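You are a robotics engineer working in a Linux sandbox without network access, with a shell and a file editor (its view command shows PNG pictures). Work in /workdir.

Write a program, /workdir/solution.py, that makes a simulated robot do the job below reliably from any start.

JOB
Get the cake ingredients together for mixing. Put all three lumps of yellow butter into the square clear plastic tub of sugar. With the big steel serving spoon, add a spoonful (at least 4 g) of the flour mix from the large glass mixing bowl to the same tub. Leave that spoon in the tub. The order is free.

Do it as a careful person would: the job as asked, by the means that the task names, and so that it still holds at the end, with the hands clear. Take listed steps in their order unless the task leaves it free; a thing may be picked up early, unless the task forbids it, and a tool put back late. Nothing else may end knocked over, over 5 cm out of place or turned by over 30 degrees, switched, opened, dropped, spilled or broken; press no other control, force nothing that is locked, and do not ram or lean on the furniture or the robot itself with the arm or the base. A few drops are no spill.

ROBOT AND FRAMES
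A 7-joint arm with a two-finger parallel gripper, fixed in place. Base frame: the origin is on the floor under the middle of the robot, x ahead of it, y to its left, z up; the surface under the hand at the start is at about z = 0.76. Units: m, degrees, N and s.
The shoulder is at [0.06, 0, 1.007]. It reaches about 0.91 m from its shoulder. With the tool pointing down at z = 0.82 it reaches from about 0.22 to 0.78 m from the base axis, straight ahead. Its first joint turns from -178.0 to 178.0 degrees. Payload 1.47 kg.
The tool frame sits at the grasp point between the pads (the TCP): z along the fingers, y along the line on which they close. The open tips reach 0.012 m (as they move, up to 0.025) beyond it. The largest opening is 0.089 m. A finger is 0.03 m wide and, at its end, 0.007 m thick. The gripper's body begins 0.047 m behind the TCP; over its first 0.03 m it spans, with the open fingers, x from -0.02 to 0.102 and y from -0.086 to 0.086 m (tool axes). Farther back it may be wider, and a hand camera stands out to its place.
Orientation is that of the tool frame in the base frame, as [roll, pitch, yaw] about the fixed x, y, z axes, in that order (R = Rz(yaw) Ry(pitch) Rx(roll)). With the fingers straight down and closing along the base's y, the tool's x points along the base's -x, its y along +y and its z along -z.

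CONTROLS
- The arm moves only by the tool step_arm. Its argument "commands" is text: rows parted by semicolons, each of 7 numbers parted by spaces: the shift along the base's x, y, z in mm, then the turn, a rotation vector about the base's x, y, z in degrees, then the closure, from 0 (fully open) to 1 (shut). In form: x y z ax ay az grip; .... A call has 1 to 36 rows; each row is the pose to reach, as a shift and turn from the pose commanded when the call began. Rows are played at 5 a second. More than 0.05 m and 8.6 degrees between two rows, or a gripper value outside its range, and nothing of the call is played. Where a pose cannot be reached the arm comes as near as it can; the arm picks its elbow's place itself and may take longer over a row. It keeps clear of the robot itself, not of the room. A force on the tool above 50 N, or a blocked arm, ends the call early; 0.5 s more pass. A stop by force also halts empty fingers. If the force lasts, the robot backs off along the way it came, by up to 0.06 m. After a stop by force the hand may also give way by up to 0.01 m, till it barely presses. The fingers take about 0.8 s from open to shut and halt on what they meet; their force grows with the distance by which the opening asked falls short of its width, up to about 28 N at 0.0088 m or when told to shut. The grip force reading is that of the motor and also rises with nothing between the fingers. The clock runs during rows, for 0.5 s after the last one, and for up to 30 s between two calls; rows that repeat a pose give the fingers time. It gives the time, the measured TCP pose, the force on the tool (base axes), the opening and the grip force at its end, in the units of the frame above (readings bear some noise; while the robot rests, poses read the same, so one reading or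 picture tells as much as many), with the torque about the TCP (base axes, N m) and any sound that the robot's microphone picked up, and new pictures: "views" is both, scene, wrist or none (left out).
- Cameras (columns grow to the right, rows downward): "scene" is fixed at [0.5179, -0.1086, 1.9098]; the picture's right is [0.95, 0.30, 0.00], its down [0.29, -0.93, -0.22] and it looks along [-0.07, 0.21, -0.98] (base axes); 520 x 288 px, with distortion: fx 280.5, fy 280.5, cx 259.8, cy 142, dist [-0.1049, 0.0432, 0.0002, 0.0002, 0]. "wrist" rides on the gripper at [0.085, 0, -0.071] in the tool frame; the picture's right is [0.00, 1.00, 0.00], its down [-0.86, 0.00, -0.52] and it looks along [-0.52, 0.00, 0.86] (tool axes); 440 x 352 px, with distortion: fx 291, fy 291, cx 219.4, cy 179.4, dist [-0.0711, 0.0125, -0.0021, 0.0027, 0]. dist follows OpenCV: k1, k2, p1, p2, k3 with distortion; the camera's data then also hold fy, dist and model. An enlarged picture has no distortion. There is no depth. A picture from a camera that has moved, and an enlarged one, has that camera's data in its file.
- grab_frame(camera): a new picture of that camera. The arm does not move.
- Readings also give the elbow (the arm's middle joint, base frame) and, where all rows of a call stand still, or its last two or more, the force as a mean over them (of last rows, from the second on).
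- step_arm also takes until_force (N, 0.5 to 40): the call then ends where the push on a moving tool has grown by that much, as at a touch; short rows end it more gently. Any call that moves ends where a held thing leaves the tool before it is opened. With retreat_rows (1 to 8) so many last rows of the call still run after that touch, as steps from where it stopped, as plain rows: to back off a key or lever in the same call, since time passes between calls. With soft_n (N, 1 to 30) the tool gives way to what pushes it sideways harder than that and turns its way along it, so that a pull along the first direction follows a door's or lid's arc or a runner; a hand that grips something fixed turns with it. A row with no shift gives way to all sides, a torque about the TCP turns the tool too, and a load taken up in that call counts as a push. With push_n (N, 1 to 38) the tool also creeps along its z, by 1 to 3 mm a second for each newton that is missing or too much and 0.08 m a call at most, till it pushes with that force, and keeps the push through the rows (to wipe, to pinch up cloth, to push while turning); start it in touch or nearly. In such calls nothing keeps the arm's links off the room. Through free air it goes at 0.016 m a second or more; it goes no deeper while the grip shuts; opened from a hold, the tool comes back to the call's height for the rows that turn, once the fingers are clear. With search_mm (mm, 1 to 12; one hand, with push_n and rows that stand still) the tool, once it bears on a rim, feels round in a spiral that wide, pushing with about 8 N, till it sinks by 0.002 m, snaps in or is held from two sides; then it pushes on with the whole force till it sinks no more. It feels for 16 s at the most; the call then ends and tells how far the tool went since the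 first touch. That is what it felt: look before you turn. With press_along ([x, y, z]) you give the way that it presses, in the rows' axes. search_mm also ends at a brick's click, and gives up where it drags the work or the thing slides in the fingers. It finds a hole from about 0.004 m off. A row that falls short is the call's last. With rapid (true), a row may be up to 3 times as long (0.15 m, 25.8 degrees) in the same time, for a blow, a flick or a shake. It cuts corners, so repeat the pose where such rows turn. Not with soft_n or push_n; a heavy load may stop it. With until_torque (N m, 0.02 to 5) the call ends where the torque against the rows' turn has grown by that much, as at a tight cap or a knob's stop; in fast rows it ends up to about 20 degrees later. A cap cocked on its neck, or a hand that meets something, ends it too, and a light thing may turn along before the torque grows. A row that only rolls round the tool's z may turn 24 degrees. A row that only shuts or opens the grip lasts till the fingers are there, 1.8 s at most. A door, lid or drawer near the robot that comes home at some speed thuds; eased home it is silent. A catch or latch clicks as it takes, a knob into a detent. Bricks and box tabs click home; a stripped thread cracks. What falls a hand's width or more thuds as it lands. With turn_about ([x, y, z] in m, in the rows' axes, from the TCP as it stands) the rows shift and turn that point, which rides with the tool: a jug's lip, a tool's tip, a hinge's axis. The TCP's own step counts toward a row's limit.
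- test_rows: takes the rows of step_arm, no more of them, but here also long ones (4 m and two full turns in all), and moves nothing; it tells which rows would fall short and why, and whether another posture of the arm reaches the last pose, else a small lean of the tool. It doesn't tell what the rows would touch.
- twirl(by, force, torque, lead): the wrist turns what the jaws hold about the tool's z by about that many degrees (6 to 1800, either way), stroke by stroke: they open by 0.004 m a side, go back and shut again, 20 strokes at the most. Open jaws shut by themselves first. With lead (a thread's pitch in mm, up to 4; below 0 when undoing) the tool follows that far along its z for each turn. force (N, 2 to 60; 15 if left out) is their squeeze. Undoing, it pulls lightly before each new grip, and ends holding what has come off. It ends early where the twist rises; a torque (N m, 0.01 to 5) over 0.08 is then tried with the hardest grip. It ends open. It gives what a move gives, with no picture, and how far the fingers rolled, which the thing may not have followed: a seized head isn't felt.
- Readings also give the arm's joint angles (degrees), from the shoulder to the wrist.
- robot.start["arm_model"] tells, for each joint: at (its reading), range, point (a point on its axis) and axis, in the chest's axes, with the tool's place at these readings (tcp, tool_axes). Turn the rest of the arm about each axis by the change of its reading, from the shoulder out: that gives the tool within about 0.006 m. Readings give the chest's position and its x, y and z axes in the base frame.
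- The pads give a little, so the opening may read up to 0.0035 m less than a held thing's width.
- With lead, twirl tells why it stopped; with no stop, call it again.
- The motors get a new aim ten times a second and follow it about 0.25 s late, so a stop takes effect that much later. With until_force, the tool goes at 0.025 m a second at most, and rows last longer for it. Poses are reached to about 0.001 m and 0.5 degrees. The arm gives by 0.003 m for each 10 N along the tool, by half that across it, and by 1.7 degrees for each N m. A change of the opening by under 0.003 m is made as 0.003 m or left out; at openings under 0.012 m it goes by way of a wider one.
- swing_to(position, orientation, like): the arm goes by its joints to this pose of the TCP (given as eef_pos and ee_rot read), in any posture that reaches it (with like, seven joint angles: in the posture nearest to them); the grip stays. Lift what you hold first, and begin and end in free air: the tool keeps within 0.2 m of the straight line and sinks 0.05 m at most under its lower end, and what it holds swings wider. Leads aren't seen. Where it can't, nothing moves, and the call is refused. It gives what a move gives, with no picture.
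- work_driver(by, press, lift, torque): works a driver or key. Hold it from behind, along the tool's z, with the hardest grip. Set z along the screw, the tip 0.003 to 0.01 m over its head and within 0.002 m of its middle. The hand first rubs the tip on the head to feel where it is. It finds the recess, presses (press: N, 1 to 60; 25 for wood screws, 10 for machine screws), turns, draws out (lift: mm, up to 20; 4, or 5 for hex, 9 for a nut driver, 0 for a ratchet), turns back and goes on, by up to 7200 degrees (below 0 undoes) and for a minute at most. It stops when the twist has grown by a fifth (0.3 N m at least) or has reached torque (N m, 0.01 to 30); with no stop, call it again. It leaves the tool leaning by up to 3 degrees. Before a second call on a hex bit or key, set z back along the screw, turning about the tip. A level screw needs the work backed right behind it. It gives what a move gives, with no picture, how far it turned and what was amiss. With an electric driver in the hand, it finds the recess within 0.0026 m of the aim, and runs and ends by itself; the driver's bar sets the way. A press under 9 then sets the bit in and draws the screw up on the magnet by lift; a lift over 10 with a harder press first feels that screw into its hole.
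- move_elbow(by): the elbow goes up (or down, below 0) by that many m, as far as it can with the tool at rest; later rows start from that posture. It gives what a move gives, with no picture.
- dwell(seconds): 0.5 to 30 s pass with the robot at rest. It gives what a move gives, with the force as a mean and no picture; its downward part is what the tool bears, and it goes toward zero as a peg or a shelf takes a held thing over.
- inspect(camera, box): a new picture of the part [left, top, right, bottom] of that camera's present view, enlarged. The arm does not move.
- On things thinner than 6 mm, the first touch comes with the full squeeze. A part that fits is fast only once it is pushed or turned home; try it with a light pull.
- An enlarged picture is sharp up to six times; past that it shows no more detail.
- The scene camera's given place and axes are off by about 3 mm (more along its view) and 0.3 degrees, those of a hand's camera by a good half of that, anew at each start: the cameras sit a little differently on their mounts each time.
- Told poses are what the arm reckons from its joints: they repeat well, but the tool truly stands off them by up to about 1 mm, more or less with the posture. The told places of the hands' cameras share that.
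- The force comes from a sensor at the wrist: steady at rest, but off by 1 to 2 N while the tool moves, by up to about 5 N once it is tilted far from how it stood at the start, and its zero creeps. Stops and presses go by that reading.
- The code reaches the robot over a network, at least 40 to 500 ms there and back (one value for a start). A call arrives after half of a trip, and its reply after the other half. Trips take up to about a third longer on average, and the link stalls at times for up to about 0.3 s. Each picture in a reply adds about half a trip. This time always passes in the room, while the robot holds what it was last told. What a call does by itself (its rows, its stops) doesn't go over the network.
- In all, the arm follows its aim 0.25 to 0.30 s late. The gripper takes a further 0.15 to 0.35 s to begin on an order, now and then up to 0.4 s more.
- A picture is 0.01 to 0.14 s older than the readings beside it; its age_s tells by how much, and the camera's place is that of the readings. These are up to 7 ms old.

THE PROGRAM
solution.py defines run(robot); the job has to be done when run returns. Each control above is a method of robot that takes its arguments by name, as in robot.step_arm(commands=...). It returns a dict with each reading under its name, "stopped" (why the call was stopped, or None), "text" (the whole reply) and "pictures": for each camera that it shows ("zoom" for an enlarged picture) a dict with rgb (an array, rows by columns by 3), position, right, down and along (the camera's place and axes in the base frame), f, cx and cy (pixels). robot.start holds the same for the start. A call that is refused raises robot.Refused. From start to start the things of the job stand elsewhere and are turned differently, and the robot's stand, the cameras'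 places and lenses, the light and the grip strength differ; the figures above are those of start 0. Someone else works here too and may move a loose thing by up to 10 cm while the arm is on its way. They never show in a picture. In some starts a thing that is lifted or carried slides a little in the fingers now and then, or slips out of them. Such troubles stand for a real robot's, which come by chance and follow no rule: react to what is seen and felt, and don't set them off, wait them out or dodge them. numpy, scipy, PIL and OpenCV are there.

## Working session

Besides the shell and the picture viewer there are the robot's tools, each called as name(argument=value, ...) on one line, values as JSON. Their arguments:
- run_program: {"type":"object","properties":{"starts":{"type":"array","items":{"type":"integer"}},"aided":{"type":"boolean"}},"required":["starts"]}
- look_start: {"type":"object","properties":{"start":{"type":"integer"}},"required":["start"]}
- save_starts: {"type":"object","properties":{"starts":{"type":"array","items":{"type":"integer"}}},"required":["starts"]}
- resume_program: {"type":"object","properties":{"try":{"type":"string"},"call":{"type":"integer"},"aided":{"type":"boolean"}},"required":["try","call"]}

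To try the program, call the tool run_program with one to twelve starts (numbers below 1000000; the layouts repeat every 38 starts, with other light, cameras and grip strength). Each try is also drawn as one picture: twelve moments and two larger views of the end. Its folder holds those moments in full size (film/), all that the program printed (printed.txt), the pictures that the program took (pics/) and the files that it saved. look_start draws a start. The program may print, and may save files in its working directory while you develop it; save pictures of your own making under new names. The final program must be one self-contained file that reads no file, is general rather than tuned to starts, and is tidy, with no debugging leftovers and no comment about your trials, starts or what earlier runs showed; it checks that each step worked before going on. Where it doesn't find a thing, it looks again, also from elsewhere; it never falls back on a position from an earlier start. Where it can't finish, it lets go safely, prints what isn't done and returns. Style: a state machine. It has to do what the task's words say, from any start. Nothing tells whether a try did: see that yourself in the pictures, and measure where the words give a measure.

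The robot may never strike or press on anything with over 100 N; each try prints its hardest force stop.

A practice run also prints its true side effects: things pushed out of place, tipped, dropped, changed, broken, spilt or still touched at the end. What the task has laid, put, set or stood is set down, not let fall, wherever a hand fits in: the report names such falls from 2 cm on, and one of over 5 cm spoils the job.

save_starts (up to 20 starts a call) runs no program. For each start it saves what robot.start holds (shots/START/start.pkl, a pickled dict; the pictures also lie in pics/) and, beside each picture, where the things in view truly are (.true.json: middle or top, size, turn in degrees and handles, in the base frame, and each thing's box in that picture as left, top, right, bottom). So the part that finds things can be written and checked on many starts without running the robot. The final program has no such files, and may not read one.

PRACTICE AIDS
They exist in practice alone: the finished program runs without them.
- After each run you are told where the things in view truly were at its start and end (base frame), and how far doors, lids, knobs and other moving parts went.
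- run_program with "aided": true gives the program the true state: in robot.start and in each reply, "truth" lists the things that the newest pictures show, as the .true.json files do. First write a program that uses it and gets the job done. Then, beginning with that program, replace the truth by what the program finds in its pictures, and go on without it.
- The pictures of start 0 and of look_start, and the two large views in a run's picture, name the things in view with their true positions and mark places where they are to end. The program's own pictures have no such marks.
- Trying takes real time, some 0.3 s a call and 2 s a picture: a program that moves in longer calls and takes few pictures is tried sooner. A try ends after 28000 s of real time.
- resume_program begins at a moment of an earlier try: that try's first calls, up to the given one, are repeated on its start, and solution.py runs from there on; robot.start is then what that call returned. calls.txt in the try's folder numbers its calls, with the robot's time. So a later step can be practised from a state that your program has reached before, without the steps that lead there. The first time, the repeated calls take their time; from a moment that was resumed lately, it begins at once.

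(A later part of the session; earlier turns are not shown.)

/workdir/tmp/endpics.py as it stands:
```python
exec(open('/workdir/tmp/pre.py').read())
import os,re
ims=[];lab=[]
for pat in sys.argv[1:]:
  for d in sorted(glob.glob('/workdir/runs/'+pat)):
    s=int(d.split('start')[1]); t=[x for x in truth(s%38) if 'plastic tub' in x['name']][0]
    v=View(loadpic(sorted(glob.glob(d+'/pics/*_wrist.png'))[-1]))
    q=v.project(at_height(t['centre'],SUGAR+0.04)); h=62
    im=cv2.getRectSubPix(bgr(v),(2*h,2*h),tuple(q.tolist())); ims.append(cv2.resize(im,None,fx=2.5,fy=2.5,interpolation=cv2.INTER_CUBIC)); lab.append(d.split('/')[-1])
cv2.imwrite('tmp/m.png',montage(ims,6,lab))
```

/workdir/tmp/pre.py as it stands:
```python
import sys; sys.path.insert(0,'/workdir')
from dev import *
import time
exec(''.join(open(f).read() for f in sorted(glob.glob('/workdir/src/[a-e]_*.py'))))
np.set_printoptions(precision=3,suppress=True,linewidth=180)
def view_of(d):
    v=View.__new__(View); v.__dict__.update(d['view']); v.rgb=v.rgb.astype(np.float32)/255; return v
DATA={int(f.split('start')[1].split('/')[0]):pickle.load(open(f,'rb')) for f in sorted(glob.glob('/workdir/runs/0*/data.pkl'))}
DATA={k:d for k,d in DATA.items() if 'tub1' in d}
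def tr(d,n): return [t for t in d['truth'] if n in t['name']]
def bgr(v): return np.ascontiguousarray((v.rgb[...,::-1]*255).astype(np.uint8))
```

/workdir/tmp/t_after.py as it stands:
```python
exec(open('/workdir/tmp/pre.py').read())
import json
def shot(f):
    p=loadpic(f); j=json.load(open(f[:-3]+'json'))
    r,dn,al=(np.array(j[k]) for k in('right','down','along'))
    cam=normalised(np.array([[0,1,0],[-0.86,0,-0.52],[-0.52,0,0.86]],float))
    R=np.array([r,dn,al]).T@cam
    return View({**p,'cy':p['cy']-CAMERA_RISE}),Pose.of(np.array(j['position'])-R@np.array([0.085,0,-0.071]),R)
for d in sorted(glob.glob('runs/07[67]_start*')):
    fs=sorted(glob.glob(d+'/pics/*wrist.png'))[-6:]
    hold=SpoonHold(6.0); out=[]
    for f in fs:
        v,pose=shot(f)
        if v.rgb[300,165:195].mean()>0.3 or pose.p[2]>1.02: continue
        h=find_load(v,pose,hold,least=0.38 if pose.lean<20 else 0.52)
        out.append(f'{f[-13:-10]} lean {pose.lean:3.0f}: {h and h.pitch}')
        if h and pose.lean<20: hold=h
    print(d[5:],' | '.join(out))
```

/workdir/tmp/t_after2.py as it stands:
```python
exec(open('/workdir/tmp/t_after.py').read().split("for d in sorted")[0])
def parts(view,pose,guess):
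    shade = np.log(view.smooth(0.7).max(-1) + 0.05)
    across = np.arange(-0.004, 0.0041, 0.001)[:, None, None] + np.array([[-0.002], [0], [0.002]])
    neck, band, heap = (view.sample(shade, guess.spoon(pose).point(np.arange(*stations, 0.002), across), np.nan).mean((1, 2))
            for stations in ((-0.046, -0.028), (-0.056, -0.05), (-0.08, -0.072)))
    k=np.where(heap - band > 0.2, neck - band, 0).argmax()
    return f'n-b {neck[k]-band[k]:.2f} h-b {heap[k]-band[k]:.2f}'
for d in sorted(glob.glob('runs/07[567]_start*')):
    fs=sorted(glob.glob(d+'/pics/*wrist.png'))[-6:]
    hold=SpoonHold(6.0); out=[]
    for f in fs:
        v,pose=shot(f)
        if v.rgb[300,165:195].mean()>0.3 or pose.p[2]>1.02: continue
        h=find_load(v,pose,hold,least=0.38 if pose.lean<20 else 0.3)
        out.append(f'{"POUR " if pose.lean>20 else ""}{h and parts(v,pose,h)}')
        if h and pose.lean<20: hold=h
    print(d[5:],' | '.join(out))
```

run_program(starts=[373,311,312,313,314,315,316,317,318,319,320,321])

```text
start 373: the program ran to its end; ended at 579 s after 268 calls; force stops 0; side effects: none; picture: runs/078_start373/film.png
truly, at the start (base frame, m): butter piece middle [0.123, 0.603, 0.784], turned 51.0 degrees; clear plastic tub middle [0.345, 0.61, 0.831], turned -29.0 degrees; butter piece middle [0.016, 0.876, 0.789], turned -89.0 degrees; butter piece middle [0.076, 0.556, 0.782], turned -152.0 degrees; steel serving spoon middle [0.539, 0.525, 0.833], turned -128.0 degrees; large glass mixing bowl middle [0.51, 0.486, 0.813], turned -45.0 degrees
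truly, at the end (base frame, m): butter piece middle [0.353, 0.574, 0.803], turned 107.0 degrees; clear plastic tub middle [0.344, 0.61, 0.831], turned -29.0 degrees; butter piece middle [0.331, 0.648, 0.802], turned 114.0 degrees; butter piece middle [0.349, 0.615, 0.797], turned -78.0 degrees; steel serving spoon middle [0.375, 0.618, 0.865], turned -163.0 degrees; large glass mixing bowl middle [0.51, 0.486, 0.813], turned -45.0 degrees; salt mill plunger middle [0.259, 0.826, 0.878], slid to -0.0 (shut 0.0, open 0.016); baking powder lid middle [0.56, 0.634, 0.857], turned -60.0 degrees; white baking powder tub middle [0.56, 0.634, 0.81], turned -60.0 degrees; steel salt mill middle [0.259, 0.826, 0.812], turned -45.0 degrees; gold butter wrapper middle [0.493, 0.707, 0.788], turned -67.0 degrees; strawberry middle [0.426, 0.8, 0.788], turned -123.0 degrees; strawberry middle [0.364, 0.803, 0.781], turned 53.0 degrees; strawberry middle [0.402, 0.795, 0.78], turned -89.0 degrees; strawberry middle [0.43, 0.84, 0.804], turned -63.0 degrees; strawberry middle [0.399, 0.823, 0.784], turned -17.0 degrees
truly, parts that move: kitchen scale tare button slides from 0 (shut) to 2 (open) mm: -0 at the start, -0 to -0 on the way, -0 at the end; salt mill plunger slides from 0 (shut) to 16 (open) mm: -0 at the start, -0 to -0 on the way, -0 at the end
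grip_lump: the lump is no longer where it was seen
grip_lump: the held thing slipped
Done: the butter, a spoonful of flour and the spoon are in the tub.

start 311: the program ran to its end; ended at 433 s after 217 calls; force stops 0; side effects: none; picture: runs/078_start311/film.png
truly, at the start (base frame, m): butter piece middle [0.363, 0.347, 0.784], turned -140.0 degrees; clear plastic tub middle [0.505, 0.09, 0.831], turned 122.0 degrees; butter piece middle [0.672, 0.166, 0.789], turned 75.0 degrees; butter piece middle [0.51, 0.285, 0.782], turned 70.0 degrees; steel serving spoon middle [0.702, -0.11, 0.833], turned -173.0 degrees; large glass mixing bowl middle [0.654, -0.117, 0.813], turned -90.0 degrees
truly, at the end (base frame, m): butter piece middle [0.529, 0.088, 0.809], turned -179.0 degrees; clear plastic tub middle [0.505, 0.09, 0.831], turned 121.0 degrees; butter piece middle [0.503, 0.071, 0.791], turned 73.0 degrees; butter piece middle [0.514, 0.119, 0.792], turned -126.0 degrees; steel serving spoon middle [0.536, 0.081, 0.868], turned 165.0 degrees; large glass mixing bowl middle [0.654, -0.117, 0.813], turned -90.0 degrees; salt mill plunger middle [0.718, 0.3, 0.878], slid to -0.0 (shut 0.0, open 0.016); baking powder lid middle [0.794, -0.048, 0.857], turned -105.0 degrees; steel salt mill middle [0.718, 0.3, 0.812], turned -90.0 degrees; strawberry middle [0.776, 0.21, 0.781], turned 8.0 degrees; white baking powder tub middle [0.794, -0.048, 0.81], turned -105.0 degrees; strawberry middle [0.797, 0.178, 0.78], turned -134.0 degrees
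truly, parts that move: salt mill plunger slides from 0 (shut) to 16 (open) mm: -0 at the start, -0 to -0 on the way, -0 at the end
grip_lump: the lump is no longer where it was seen
Done: the butter, a spoonful of flour and the spoon are in the tub.

start 312: the program ran to its end; ended at 401 s after 210 calls; force stops 0; side effects: none; picture: runs/078_start312/film.png
truly, at the start (base frame, m): butter piece middle [0.292, 0.365, 0.784], turned 159.0 degrees; clear plastic tub middle [0.454, 0.218, 0.831], turned 80.0 degrees; butter piece middle [0.56, 0.374, 0.789], turned 45.0 degrees; butter piece middle [0.661, 0.196, 0.782], turned -45.0 degrees; steel serving spoon middle [0.702, -0.06, 0.833], turned -173.0 degrees; large glass mixing bowl middle [0.654, -0.067, 0.813], turned -90.0 degrees; salt mill plunger middle [0.718, 0.35, 0.878], slid to -0.0 (shut 0.0, open 0.016)
truly, at the end (base frame, m): butter piece middle [0.475, 0.216, 0.817], turned -133.0 degrees; clear plastic tub middle [0.454, 0.218, 0.831], turned 80.0 degrees; butter piece middle [0.459, 0.193, 0.793], turned 118.0 degrees; butter piece middle [0.459, 0.244, 0.795], turned 7.0 degrees; steel serving spoon middle [0.472, 0.19, 0.869], turned 125.0 degrees; large glass mixing bowl middle [0.654, -0.067, 0.813], turned -90.0 degrees; salt mill plunger middle [0.718, 0.35, 0.878], slid to -0.0 (shut 0.0, open 0.016); steel salt mill middle [0.718, 0.35, 0.812], turned -90.0 degrees
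truly, parts that move: salt mill plunger slides from 0 (shut) to 16 (open) mm: -0 at the start, -0 to -0 on the way, -0 at the end
Done: the butter, a spoonful of flour and the spoon are in the tub.

start 313: the program ran to its end; ended at 455 s after 197 calls; force stops 0; side effects: none; picture: runs/078_start313/film.png
truly, at the start (base frame, m): butter piece middle [0.444, 0.213, 0.784], turned -1.0 degrees; clear plastic tub middle [0.468, 0.009, 0.831], turned 27.0 degrees; butter piece middle [0.328, 0.234, 0.789], turned -58.0 degrees; butter piece middle [0.595, 0.233, 0.782], turned -125.0 degrees; steel serving spoon middle [0.702, -0.26, 0.833], turned -173.0 degrees; large glass mixing bowl middle [0.654, -0.267, 0.813], turned -90.0 degrees
truly, at the end (base frame, m): butter piece middle [0.497, -0.001, 0.8], turned -9.0 degrees; clear plastic tub middle [0.468, 0.009, 0.831], turned 27.0 degrees; butter piece middle [0.461, 0.03, 0.795], turned -83.0 degrees; butter piece middle [0.45, -0.021, 0.801], turned 102.0 degrees; steel serving spoon middle [0.457, -0.027, 0.876], turned 73.0 degrees; large glass mixing bowl middle [0.654, -0.267, 0.813], turned -90.0 degrees; salt mill plunger middle [0.718, 0.15, 0.878], slid to -0.0 (shut 0.0, open 0.016); steel salt mill middle [0.718, 0.15, 0.812], turned -90.0 degrees
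truly, parts that move: salt mill plunger slides from 0 (shut) to 16 (open) mm: -0 at the start, -0 to -0 on the way, -0 at the end
grip_lump: the lump is no longer where it was seen
Done: the butter, a spoonful of flour and the spoon are in the tub.

start 314: the program ran to its end; ended at 422 s after 234 calls; force stops 0; side effects: none; picture: runs/078_start314/film.png
truly, at the start (base frame, m): butter piece middle [0.529, 0.471, 0.784], turned 84.0 degrees; clear plastic tub middle [0.492, 0.192, 0.831], turned -125.0 degrees; butter piece middle [0.691, 0.305, 0.789], turned 103.0 degrees; butter piece middle [0.711, 0.5, 0.782], turned -33.0 degrees; steel serving spoon middle [0.752, -0.01, 0.833], turned -173.0 degrees; large glass mixing bowl middle [0.704, -0.017, 0.813], turned -90.0 degrees
truly, at the end (base frame, m): butter piece middle [0.47, 0.177, 0.788], turned -178.0 degrees; clear plastic tub middle [0.493, 0.192, 0.831], turned -125.0 degrees; butter piece middle [0.521, 0.201, 0.792], turned 103.0 degrees; butter piece middle [0.461, 0.19, 0.821], turned -115.0 degrees; steel serving spoon middle [0.498, 0.161, 0.866], turned 100.0 degrees; large glass mixing bowl middle [0.704, -0.017, 0.813], turned -90.0 degrees; salt mill plunger middle [0.768, 0.401, 0.878], slid to -0.0 (shut 0.0, open 0.016)
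truly, parts that move: salt mill plunger slides from 0 (shut) to 16 (open) mm: -0 at the start, -0 to -0 on the way, -0 at the end
carry_lump: the held thing slipped
Done: the butter, a spoonful of flour and the spoon are in the tub.

start 315: the program ran to its end; ended at 359 s after 193 calls; force stops 0; side effects: none; picture: runs/078_start315/film.png
truly, at the start (base frame, m): butter piece middle [0.391, 0.332, 0.784], turned 57.0 degrees; clear plastic tub middle [0.598, 0.282, 0.831], turned -103.0 degrees; butter piece middle [0.36, 0.519, 0.789], turned -142.0 degrees; butter piece middle [0.698, 0.501, 0.782], turned 3.0 degrees; steel serving spoon middle [0.702, -0.06, 0.833], turned -173.0 degrees; large glass mixing bowl middle [0.654, -0.067, 0.813], turned -90.0 degrees
truly, at the end (base frame, m): butter piece middle [0.57, 0.291, 0.801], turned 138.0 degrees; clear plastic tub middle [0.597, 0.283, 0.831], turned -103.0 degrees; butter piece middle [0.6, 0.258, 0.794], turned 130.0 degrees; butter piece middle [0.617, 0.312, 0.795], turned -100.0 degrees; steel serving spoon middle [0.62, 0.248, 0.881], turned 122.0 degrees; large glass mixing bowl middle [0.654, -0.067, 0.813], turned -90.0 degrees; salt mill plunger middle [0.718, 0.35, 0.878], slid to -0.0 (shut 0.0, open 0.016); steel salt mill middle [0.718, 0.35, 0.812], turned -90.0 degrees; strawberry middle [0.807, 0.301, 0.797], turned -40.0 degrees; strawberry middle [0.776, 0.26, 0.781], turned 8.0 degrees; strawberry middle [0.78, 0.304, 0.781], turned 33.0 degrees; strawberry middle [0.794, 0.278, 0.784], turned 71.0 degrees; strawberry middle [0.827, 0.275, 0.804], turned 44.0 degrees; strawberry middle [0.797, 0.228, 0.78], turned -134.0 degrees; strawberry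 middle [0.814, 0.249, 0.784], turned -62.0 degrees; strawberry middle [0.806, 0.328, 0.78], turned -70.0 degrees
truly, parts that move: salt mill plunger slides from 0 (shut) to 16 (open) mm: -0 at the start, -0 to -0 on the way, -0 at the end
Done: the butter, a spoonful of flour and the spoon are in the tub.

start 316: the program ran to its end; ended at 348 s after 185 calls; force stops 0; side effects: none; picture: runs/078_start316/film.png
truly, at the start (base frame, m): butter piece middle [0.58, 0.41, 0.784], turned -69.0 degrees; clear plastic tub middle [0.6, 0.102, 0.831], turned 146.0 degrees; butter piece middle [0.351, 0.357, 0.789], turned 1.0 degrees; butter piece middle [0.442, 0.145, 0.782], turned -35.0 degrees; steel serving spoon middle [0.702, -0.11, 0.833], turned -173.0 degrees; large glass mixing bowl middle [0.654, -0.117, 0.813], turned -90.0 degrees
truly, at the end (base frame, m): butter piece middle [0.604, 0.068, 0.802], turned -1.0 degrees; clear plastic tub middle [0.6, 0.104, 0.831], turned 145.0 degrees; butter piece middle [0.603, 0.127, 0.792], turned -75.0 degrees; butter piece middle [0.572, 0.096, 0.799], turned -71.0 degrees; steel serving spoon middle [0.607, 0.065, 0.877], turned 101.0 degrees; large glass mixing bowl middle [0.654, -0.117, 0.813], turned -90.0 degrees; salt mill plunger middle [0.718, 0.301, 0.878], slid to -0.0 (shut 0.0, open 0.016); baking powder lid middle [0.794, -0.048, 0.857], turned -105.0 degrees; steel salt mill middle [0.718, 0.301, 0.812], turned -90.0 degrees; strawberry middle [0.776, 0.21, 0.781], turned 8.0 degrees; strawberry middle [0.797, 0.178, 0.78], turned -134.0 degrees; strawberry middle [0.817, 0.164, 0.788], turned -168.0 degrees; white baking powder tub middle [0.794, -0.048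, 0.81], turned -105.0 degrees; gold butter wrapper middle [0.798, 0.051, 0.788], turned -112.0 degrees; strawberry middle [0.794, 0.228, 0.784], turned 71.0 degrees; strawberry middle [0.814, 0.199, 0.784], turned -62.0 degrees
truly, parts that move: salt mill plunger slides from 0 (shut) to 16 (open) mm: -0 at the start, -0 to -0 on the way, -0 at the end
Done: the butter, a spoonful of flour and the spoon are in the tub.

start 317: the program ran to its end; ended at 391 s after 200 calls; force stops 0; side effects: none; picture: runs/078_start317/film.png
truly, at the start (base frame, m): butter piece middle [0.473, 0.265, 0.784], turned 78.0 degrees; clear plastic tub middle [0.588, 0.134, 0.831], turned -11.0 degrees; butter piece middle [0.653, 0.342, 0.789], turned 81.0 degrees; butter piece middle [0.584, 0.249, 0.782], turned -118.0 degrees; steel serving spoon middle [0.702, -0.11, 0.833], turned -173.0 degrees; large glass mixing bowl middle [0.654, -0.117, 0.813], turned -90.0 degrees
truly, at the end (base frame, m): butter piece middle [0.618, 0.151, 0.802], turned 44.0 degrees; clear plastic tub middle [0.588, 0.135, 0.831], turned -11.0 degrees; butter piece middle [0.572, 0.116, 0.795], turned 37.0 degrees; butter piece middle [0.609, 0.102, 0.808], turned 161.0 degrees; steel serving spoon middle [0.607, 0.107, 0.869], turned 124.0 degrees; large glass mixing bowl middle [0.654, -0.117, 0.813], turned -90.0 degrees; salt mill plunger middle [0.718, 0.301, 0.878], slid to -0.0 (shut 0.0, open 0.016); steel salt mill middle [0.718, 0.301, 0.812], turned -90.0 degrees; baking powder lid middle [0.794, -0.048, 0.857], turned -105.0 degrees; strawberry middle [0.776, 0.21, 0.781], turned 8.0 degrees; strawberry middle [0.797, 0.178, 0.78], turned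 -134.0 degrees; strawberry middle [0.817, 0.164, 0.788], turned -168.0 degrees; strawberry middle [0.794, 0.228, 0.784], turned 71.0 degrees; strawberry middle [0.806, 0.251, 0.797], turned -40.0 degrees; strawberry middle [0.827, 0.225, 0.804], turned 44.0 degrees; strawberry middle [0.78, 0.254, 0.781], turned 33.0 degrees
truly, parts that move: salt mill plunger slides from 0 (shut) to 16 (open) mm: -0 at the start, -0 to -0 on the way, -0 at the end
Done: the butter, a spoonful of flour and the spoon are in the tub.

start 318: the program ran to its end; ended at 368 s after 186 calls; force stops 0; side effects: none; picture: runs/078_start318/film.png
truly, at the start (base frame, m): butter piece middle [0.438, 0.429, 0.784], turned -94.0 degrees; clear plastic tub middle [0.535, 0.126, 0.831], turned 33.0 degrees; butter piece middle [0.722, 0.387, 0.789], turned -130.0 degrees; butter piece middle [0.753, 0.044, 0.782], turned -70.0 degrees; steel serving spoon middle [0.752, -0.11, 0.833], turned -173.0 degrees; large glass mixing bowl middle [0.704, -0.117, 0.813], turned -90.0 degrees
truly, at the end (base frame, m): butter piece middle [0.518, 0.121, 0.797], turned -178.0 degrees; clear plastic tub middle [0.535, 0.126, 0.831], turned 33.0 degrees; butter piece middle [0.54, 0.156, 0.796], turned 93.0 degrees; butter piece middle [0.57, 0.118, 0.796], turned 125.0 degrees; steel serving spoon middle [0.544, 0.157, 0.869], turned -101.0 degrees; large glass mixing bowl middle [0.704, -0.117, 0.813], turned -90.0 degrees; salt mill plunger middle [0.768, 0.3, 0.878], slid to -0.0 (shut 0.0, open 0.016); steel salt mill middle [0.768, 0.3, 0.812], turned -90.0 degrees; baking powder lid middle [0.844, -0.048, 0.857], turned -105.0 degrees; strawberry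 middle [0.826, 0.21, 0.781], turned 8.0 degrees
truly, parts that move: salt mill plunger slides from 0 (shut) to 16 (open) mm: -0 at the start, -0 to -0 on the way, -0 at the end
Done: the butter, a spoonful of flour and the spoon are in the tub.

start 319: the program ran to its end; ended at 434 s after 216 calls; force stops 0; side effects: none; picture: runs/078_start319/film.png
truly, at the start (base frame, m): butter piece middle [0.645, 0.403, 0.784], turned -92.0 degrees; clear plastic tub middle [0.487, 0.063, 0.831], turned 130.0 degrees; butter piece middle [0.612, 0.336, 0.789], turned 28.0 degrees; butter piece middle [0.499, 0.211, 0.782], turned 108.0 degrees; steel serving spoon middle [0.752, -0.11, 0.833], turned -173.0 degrees; large glass mixing bowl middle [0.704, -0.117, 0.813], turned -90.0 degrees
truly, at the end (base frame, m): butter piece middle [0.46, 0.064, 0.798], turned 158.0 degrees; clear plastic tub middle [0.487, 0.061, 0.831], turned 131.0 degrees; butter piece middle [0.504, 0.063, 0.789], turned -133.0 degrees; butter piece middle [0.495, 0.086, 0.821], turned -3.0 degrees; steel serving spoon middle [0.49, 0.094, 0.868], turned -94.0 degrees; large glass mixing bowl middle [0.704, -0.117, 0.813], turned -90.0 degrees; salt mill plunger middle [0.768, 0.3, 0.878], slid to -0.0 (shut 0.0, open 0.016)
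truly, parts that move: salt mill plunger slides from 0 (shut) to 16 (open) mm: -0 at the start, -0 to -0 on the way, -0 at the end
grip_lump: the lump is no longer where it was seen
Done: the butter, a spoonful of flour and the spoon are in the tub.

start 320: the program ran to its end; ended at 486 s after 219 calls; force stops 0; side effects: none; picture: runs/078_start320/film.png
truly, at the start (base frame, m): butter piece middle [0.333, 0.212, 0.784], turned 167.0 degrees; clear plastic tub middle [0.427, 0.067, 0.831], turned -105.0 degrees; butter piece middle [0.484, 0.366, 0.789], turned 170.0 degrees; butter piece middle [0.584, 0.472, 0.782], turned 96.0 degrees; steel serving spoon middle [0.702, -0.11, 0.833], turned -173.0 degrees; large glass mixing bowl middle [0.654, -0.117, 0.813], turned -90.0 degrees
truly, at the end (base frame, m): butter piece middle [0.399, 0.05, 0.795], turned 123.0 degrees; clear plastic tub middle [0.427, 0.067, 0.831], turned -105.0 degrees; butter piece middle [0.44, 0.042, 0.818], turned 167.0 degrees; butter piece middle [0.456, 0.085, 0.794], turned 39.0 degrees; steel serving spoon middle [0.444, 0.04, 0.866], turned 121.0 degrees; large glass mixing bowl middle [0.654, -0.117, 0.813], turned -90.0 degrees; salt mill plunger middle [0.718, 0.3, 0.878], slid to -0.0 (shut 0.0, open 0.016)
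truly, parts that move: salt mill plunger slides from 0 (shut) to 16 (open) mm: -0 at the start, -0 to -0 on the way, -0 at the end; kitchen scale tare button slides from 0 (shut) to 2 (open) mm: -0 at the start, -0 to -0 on the way, -0 at the end
grip_lump: the lump is no longer where it was seen
Done: the butter, a spoonful of flour and the spoon are in the tub.

start 321: the program ran to its end; ended at 465 s after 237 calls; force stops 0; side effects: none; picture: runs/078_start321/film.png
truly, at the start (base frame, m): butter piece middle [0.341, 0.314, 0.784], turned -88.0 degrees; clear plastic tub middle [0.579, 0.17, 0.831], turned -65.0 degrees; butter piece middle [0.553, 0.472, 0.789], turned -165.0 degrees; butter piece middle [0.656, 0.386, 0.782], turned 165.0 degrees; steel serving spoon middle [0.702, -0.06, 0.833], turned -173.0 degrees; large glass mixing bowl middle [0.654, -0.067, 0.813], turned -90.0 degrees; baking powder lid middle [0.794, 0.002, 0.857], turned -105.0 degrees
truly, at the end (base frame, m): butter piece middle [0.552, 0.19, 0.8], turned -129.0 degrees; clear plastic tub middle [0.579, 0.17, 0.831], turned -65.0 degrees; butter piece middle [0.576, 0.143, 0.796], turned 88.0 degrees; butter piece middle [0.595, 0.186, 0.802], turned 163.0 degrees; steel serving spoon middle [0.565, 0.133, 0.879], turned 70.0 degrees; large glass mixing bowl middle [0.654, -0.067, 0.813], turned -90.0 degrees; salt mill plunger middle [0.718, 0.35, 0.878], slid to -0.0 (shut 0.0, open 0.016); baking powder lid middle [0.794, 0.002, 0.857], turned -105.0 degrees; steel salt mill middle [0.718, 0.35, 0.812], turned -90.0 degrees; strawberry middle [0.776, 0.26, 0.781], turned 8.0 degrees; strawberry middle [0.797, 0.228, 0.78], turned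 -134.0 degrees; strawberry middle [0.817, 0.214, 0.788], turned -168.0 degrees; strawberry middle [0.794, 0.278, 0.784], turned 71.0 degrees; strawberry middle [0.814, 0.249, 0.784], turned -62.0 degrees; strawberry middle [0.807, 0.301, 0.797], turned -40.0 degrees; strawberry middle [0.827, 0.275, 0.804], turned 44.0 degrees
truly, parts that move: salt mill plunger slides from 0 (shut) to 16 (open) mm: -0 at the start, -0 to -0 on the way, -0 at the end
carry_lump: the held thing slipped
Done: the butter, a spoonful of flour and the spoon are in the tub.
```

```bash
cd /workdir && cp solution.py tmp/final_078.py && python tmp/endpics.py '078*' && sed -i "s/07\[567\]_start/078_start/" tmp/t_after2.py && python tmp/t_after2.py
```

```text
078_start311 n-b 1.47 h-b 0.86 | n-b 1.55 h-b 0.64 | n-b 1.33 h-b 0.63 | POUR None
078_start312 n-b 1.22 h-b 0.70 | n-b 1.17 h-b 0.60 | n-b 1.17 h-b 0.69 | POUR None
078_start313 n-b 1.26 h-b 0.72 | n-b 1.29 h-b 0.68 | n-b 1.22 h-b 0.29 | POUR None
078_start314 n-b 1.24 h-b 0.95 | n-b 1.40 h-b 0.74 | n-b 1.39 h-b 0.82 | POUR None
078_start315 n-b 1.08 h-b 0.89 | n-b 1.21 h-b 0.78 | n-b 1.21 h-b 0.77 | POUR None
078_start316 n-b 1.17 h-b 0.89 | n-b 0.76 h-b 0.34 | n-b 0.93 h-b 0.48 | POUR None
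078_start317 n-b 1.42 h-b 0.86 | n-b 1.43 h-b 0.93 | n-b 1.41 h-b 0.77 | POUR None
078_start318 n-b 0.92 h-b 0.70 | n-b 0.92 h-b 0.60 | n-b 1.02 h-b 0.64 | POUR None
078_start319 n-b 1.18 h-b 0.58 | n-b 1.22 h-b 0.74 | n-b 1.25 h-b 0.74 | POUR None
078_start320 n-b 0.83 h-b 0.84 | n-b 1.36 h-b 0.93 | n-b 1.26 h-b 0.94 | POUR None
078_start321 n-b 1.09 h-b 0.94 | n-b 1.30 h-b 0.87 | n-b 1.21 h-b 0.89 | POUR None
078_start373 n-b 1.07 h-b 0.79 | n-b 1.57 h-b 0.85 | n-b 1.56 h-b 0.61 | POUR None
```

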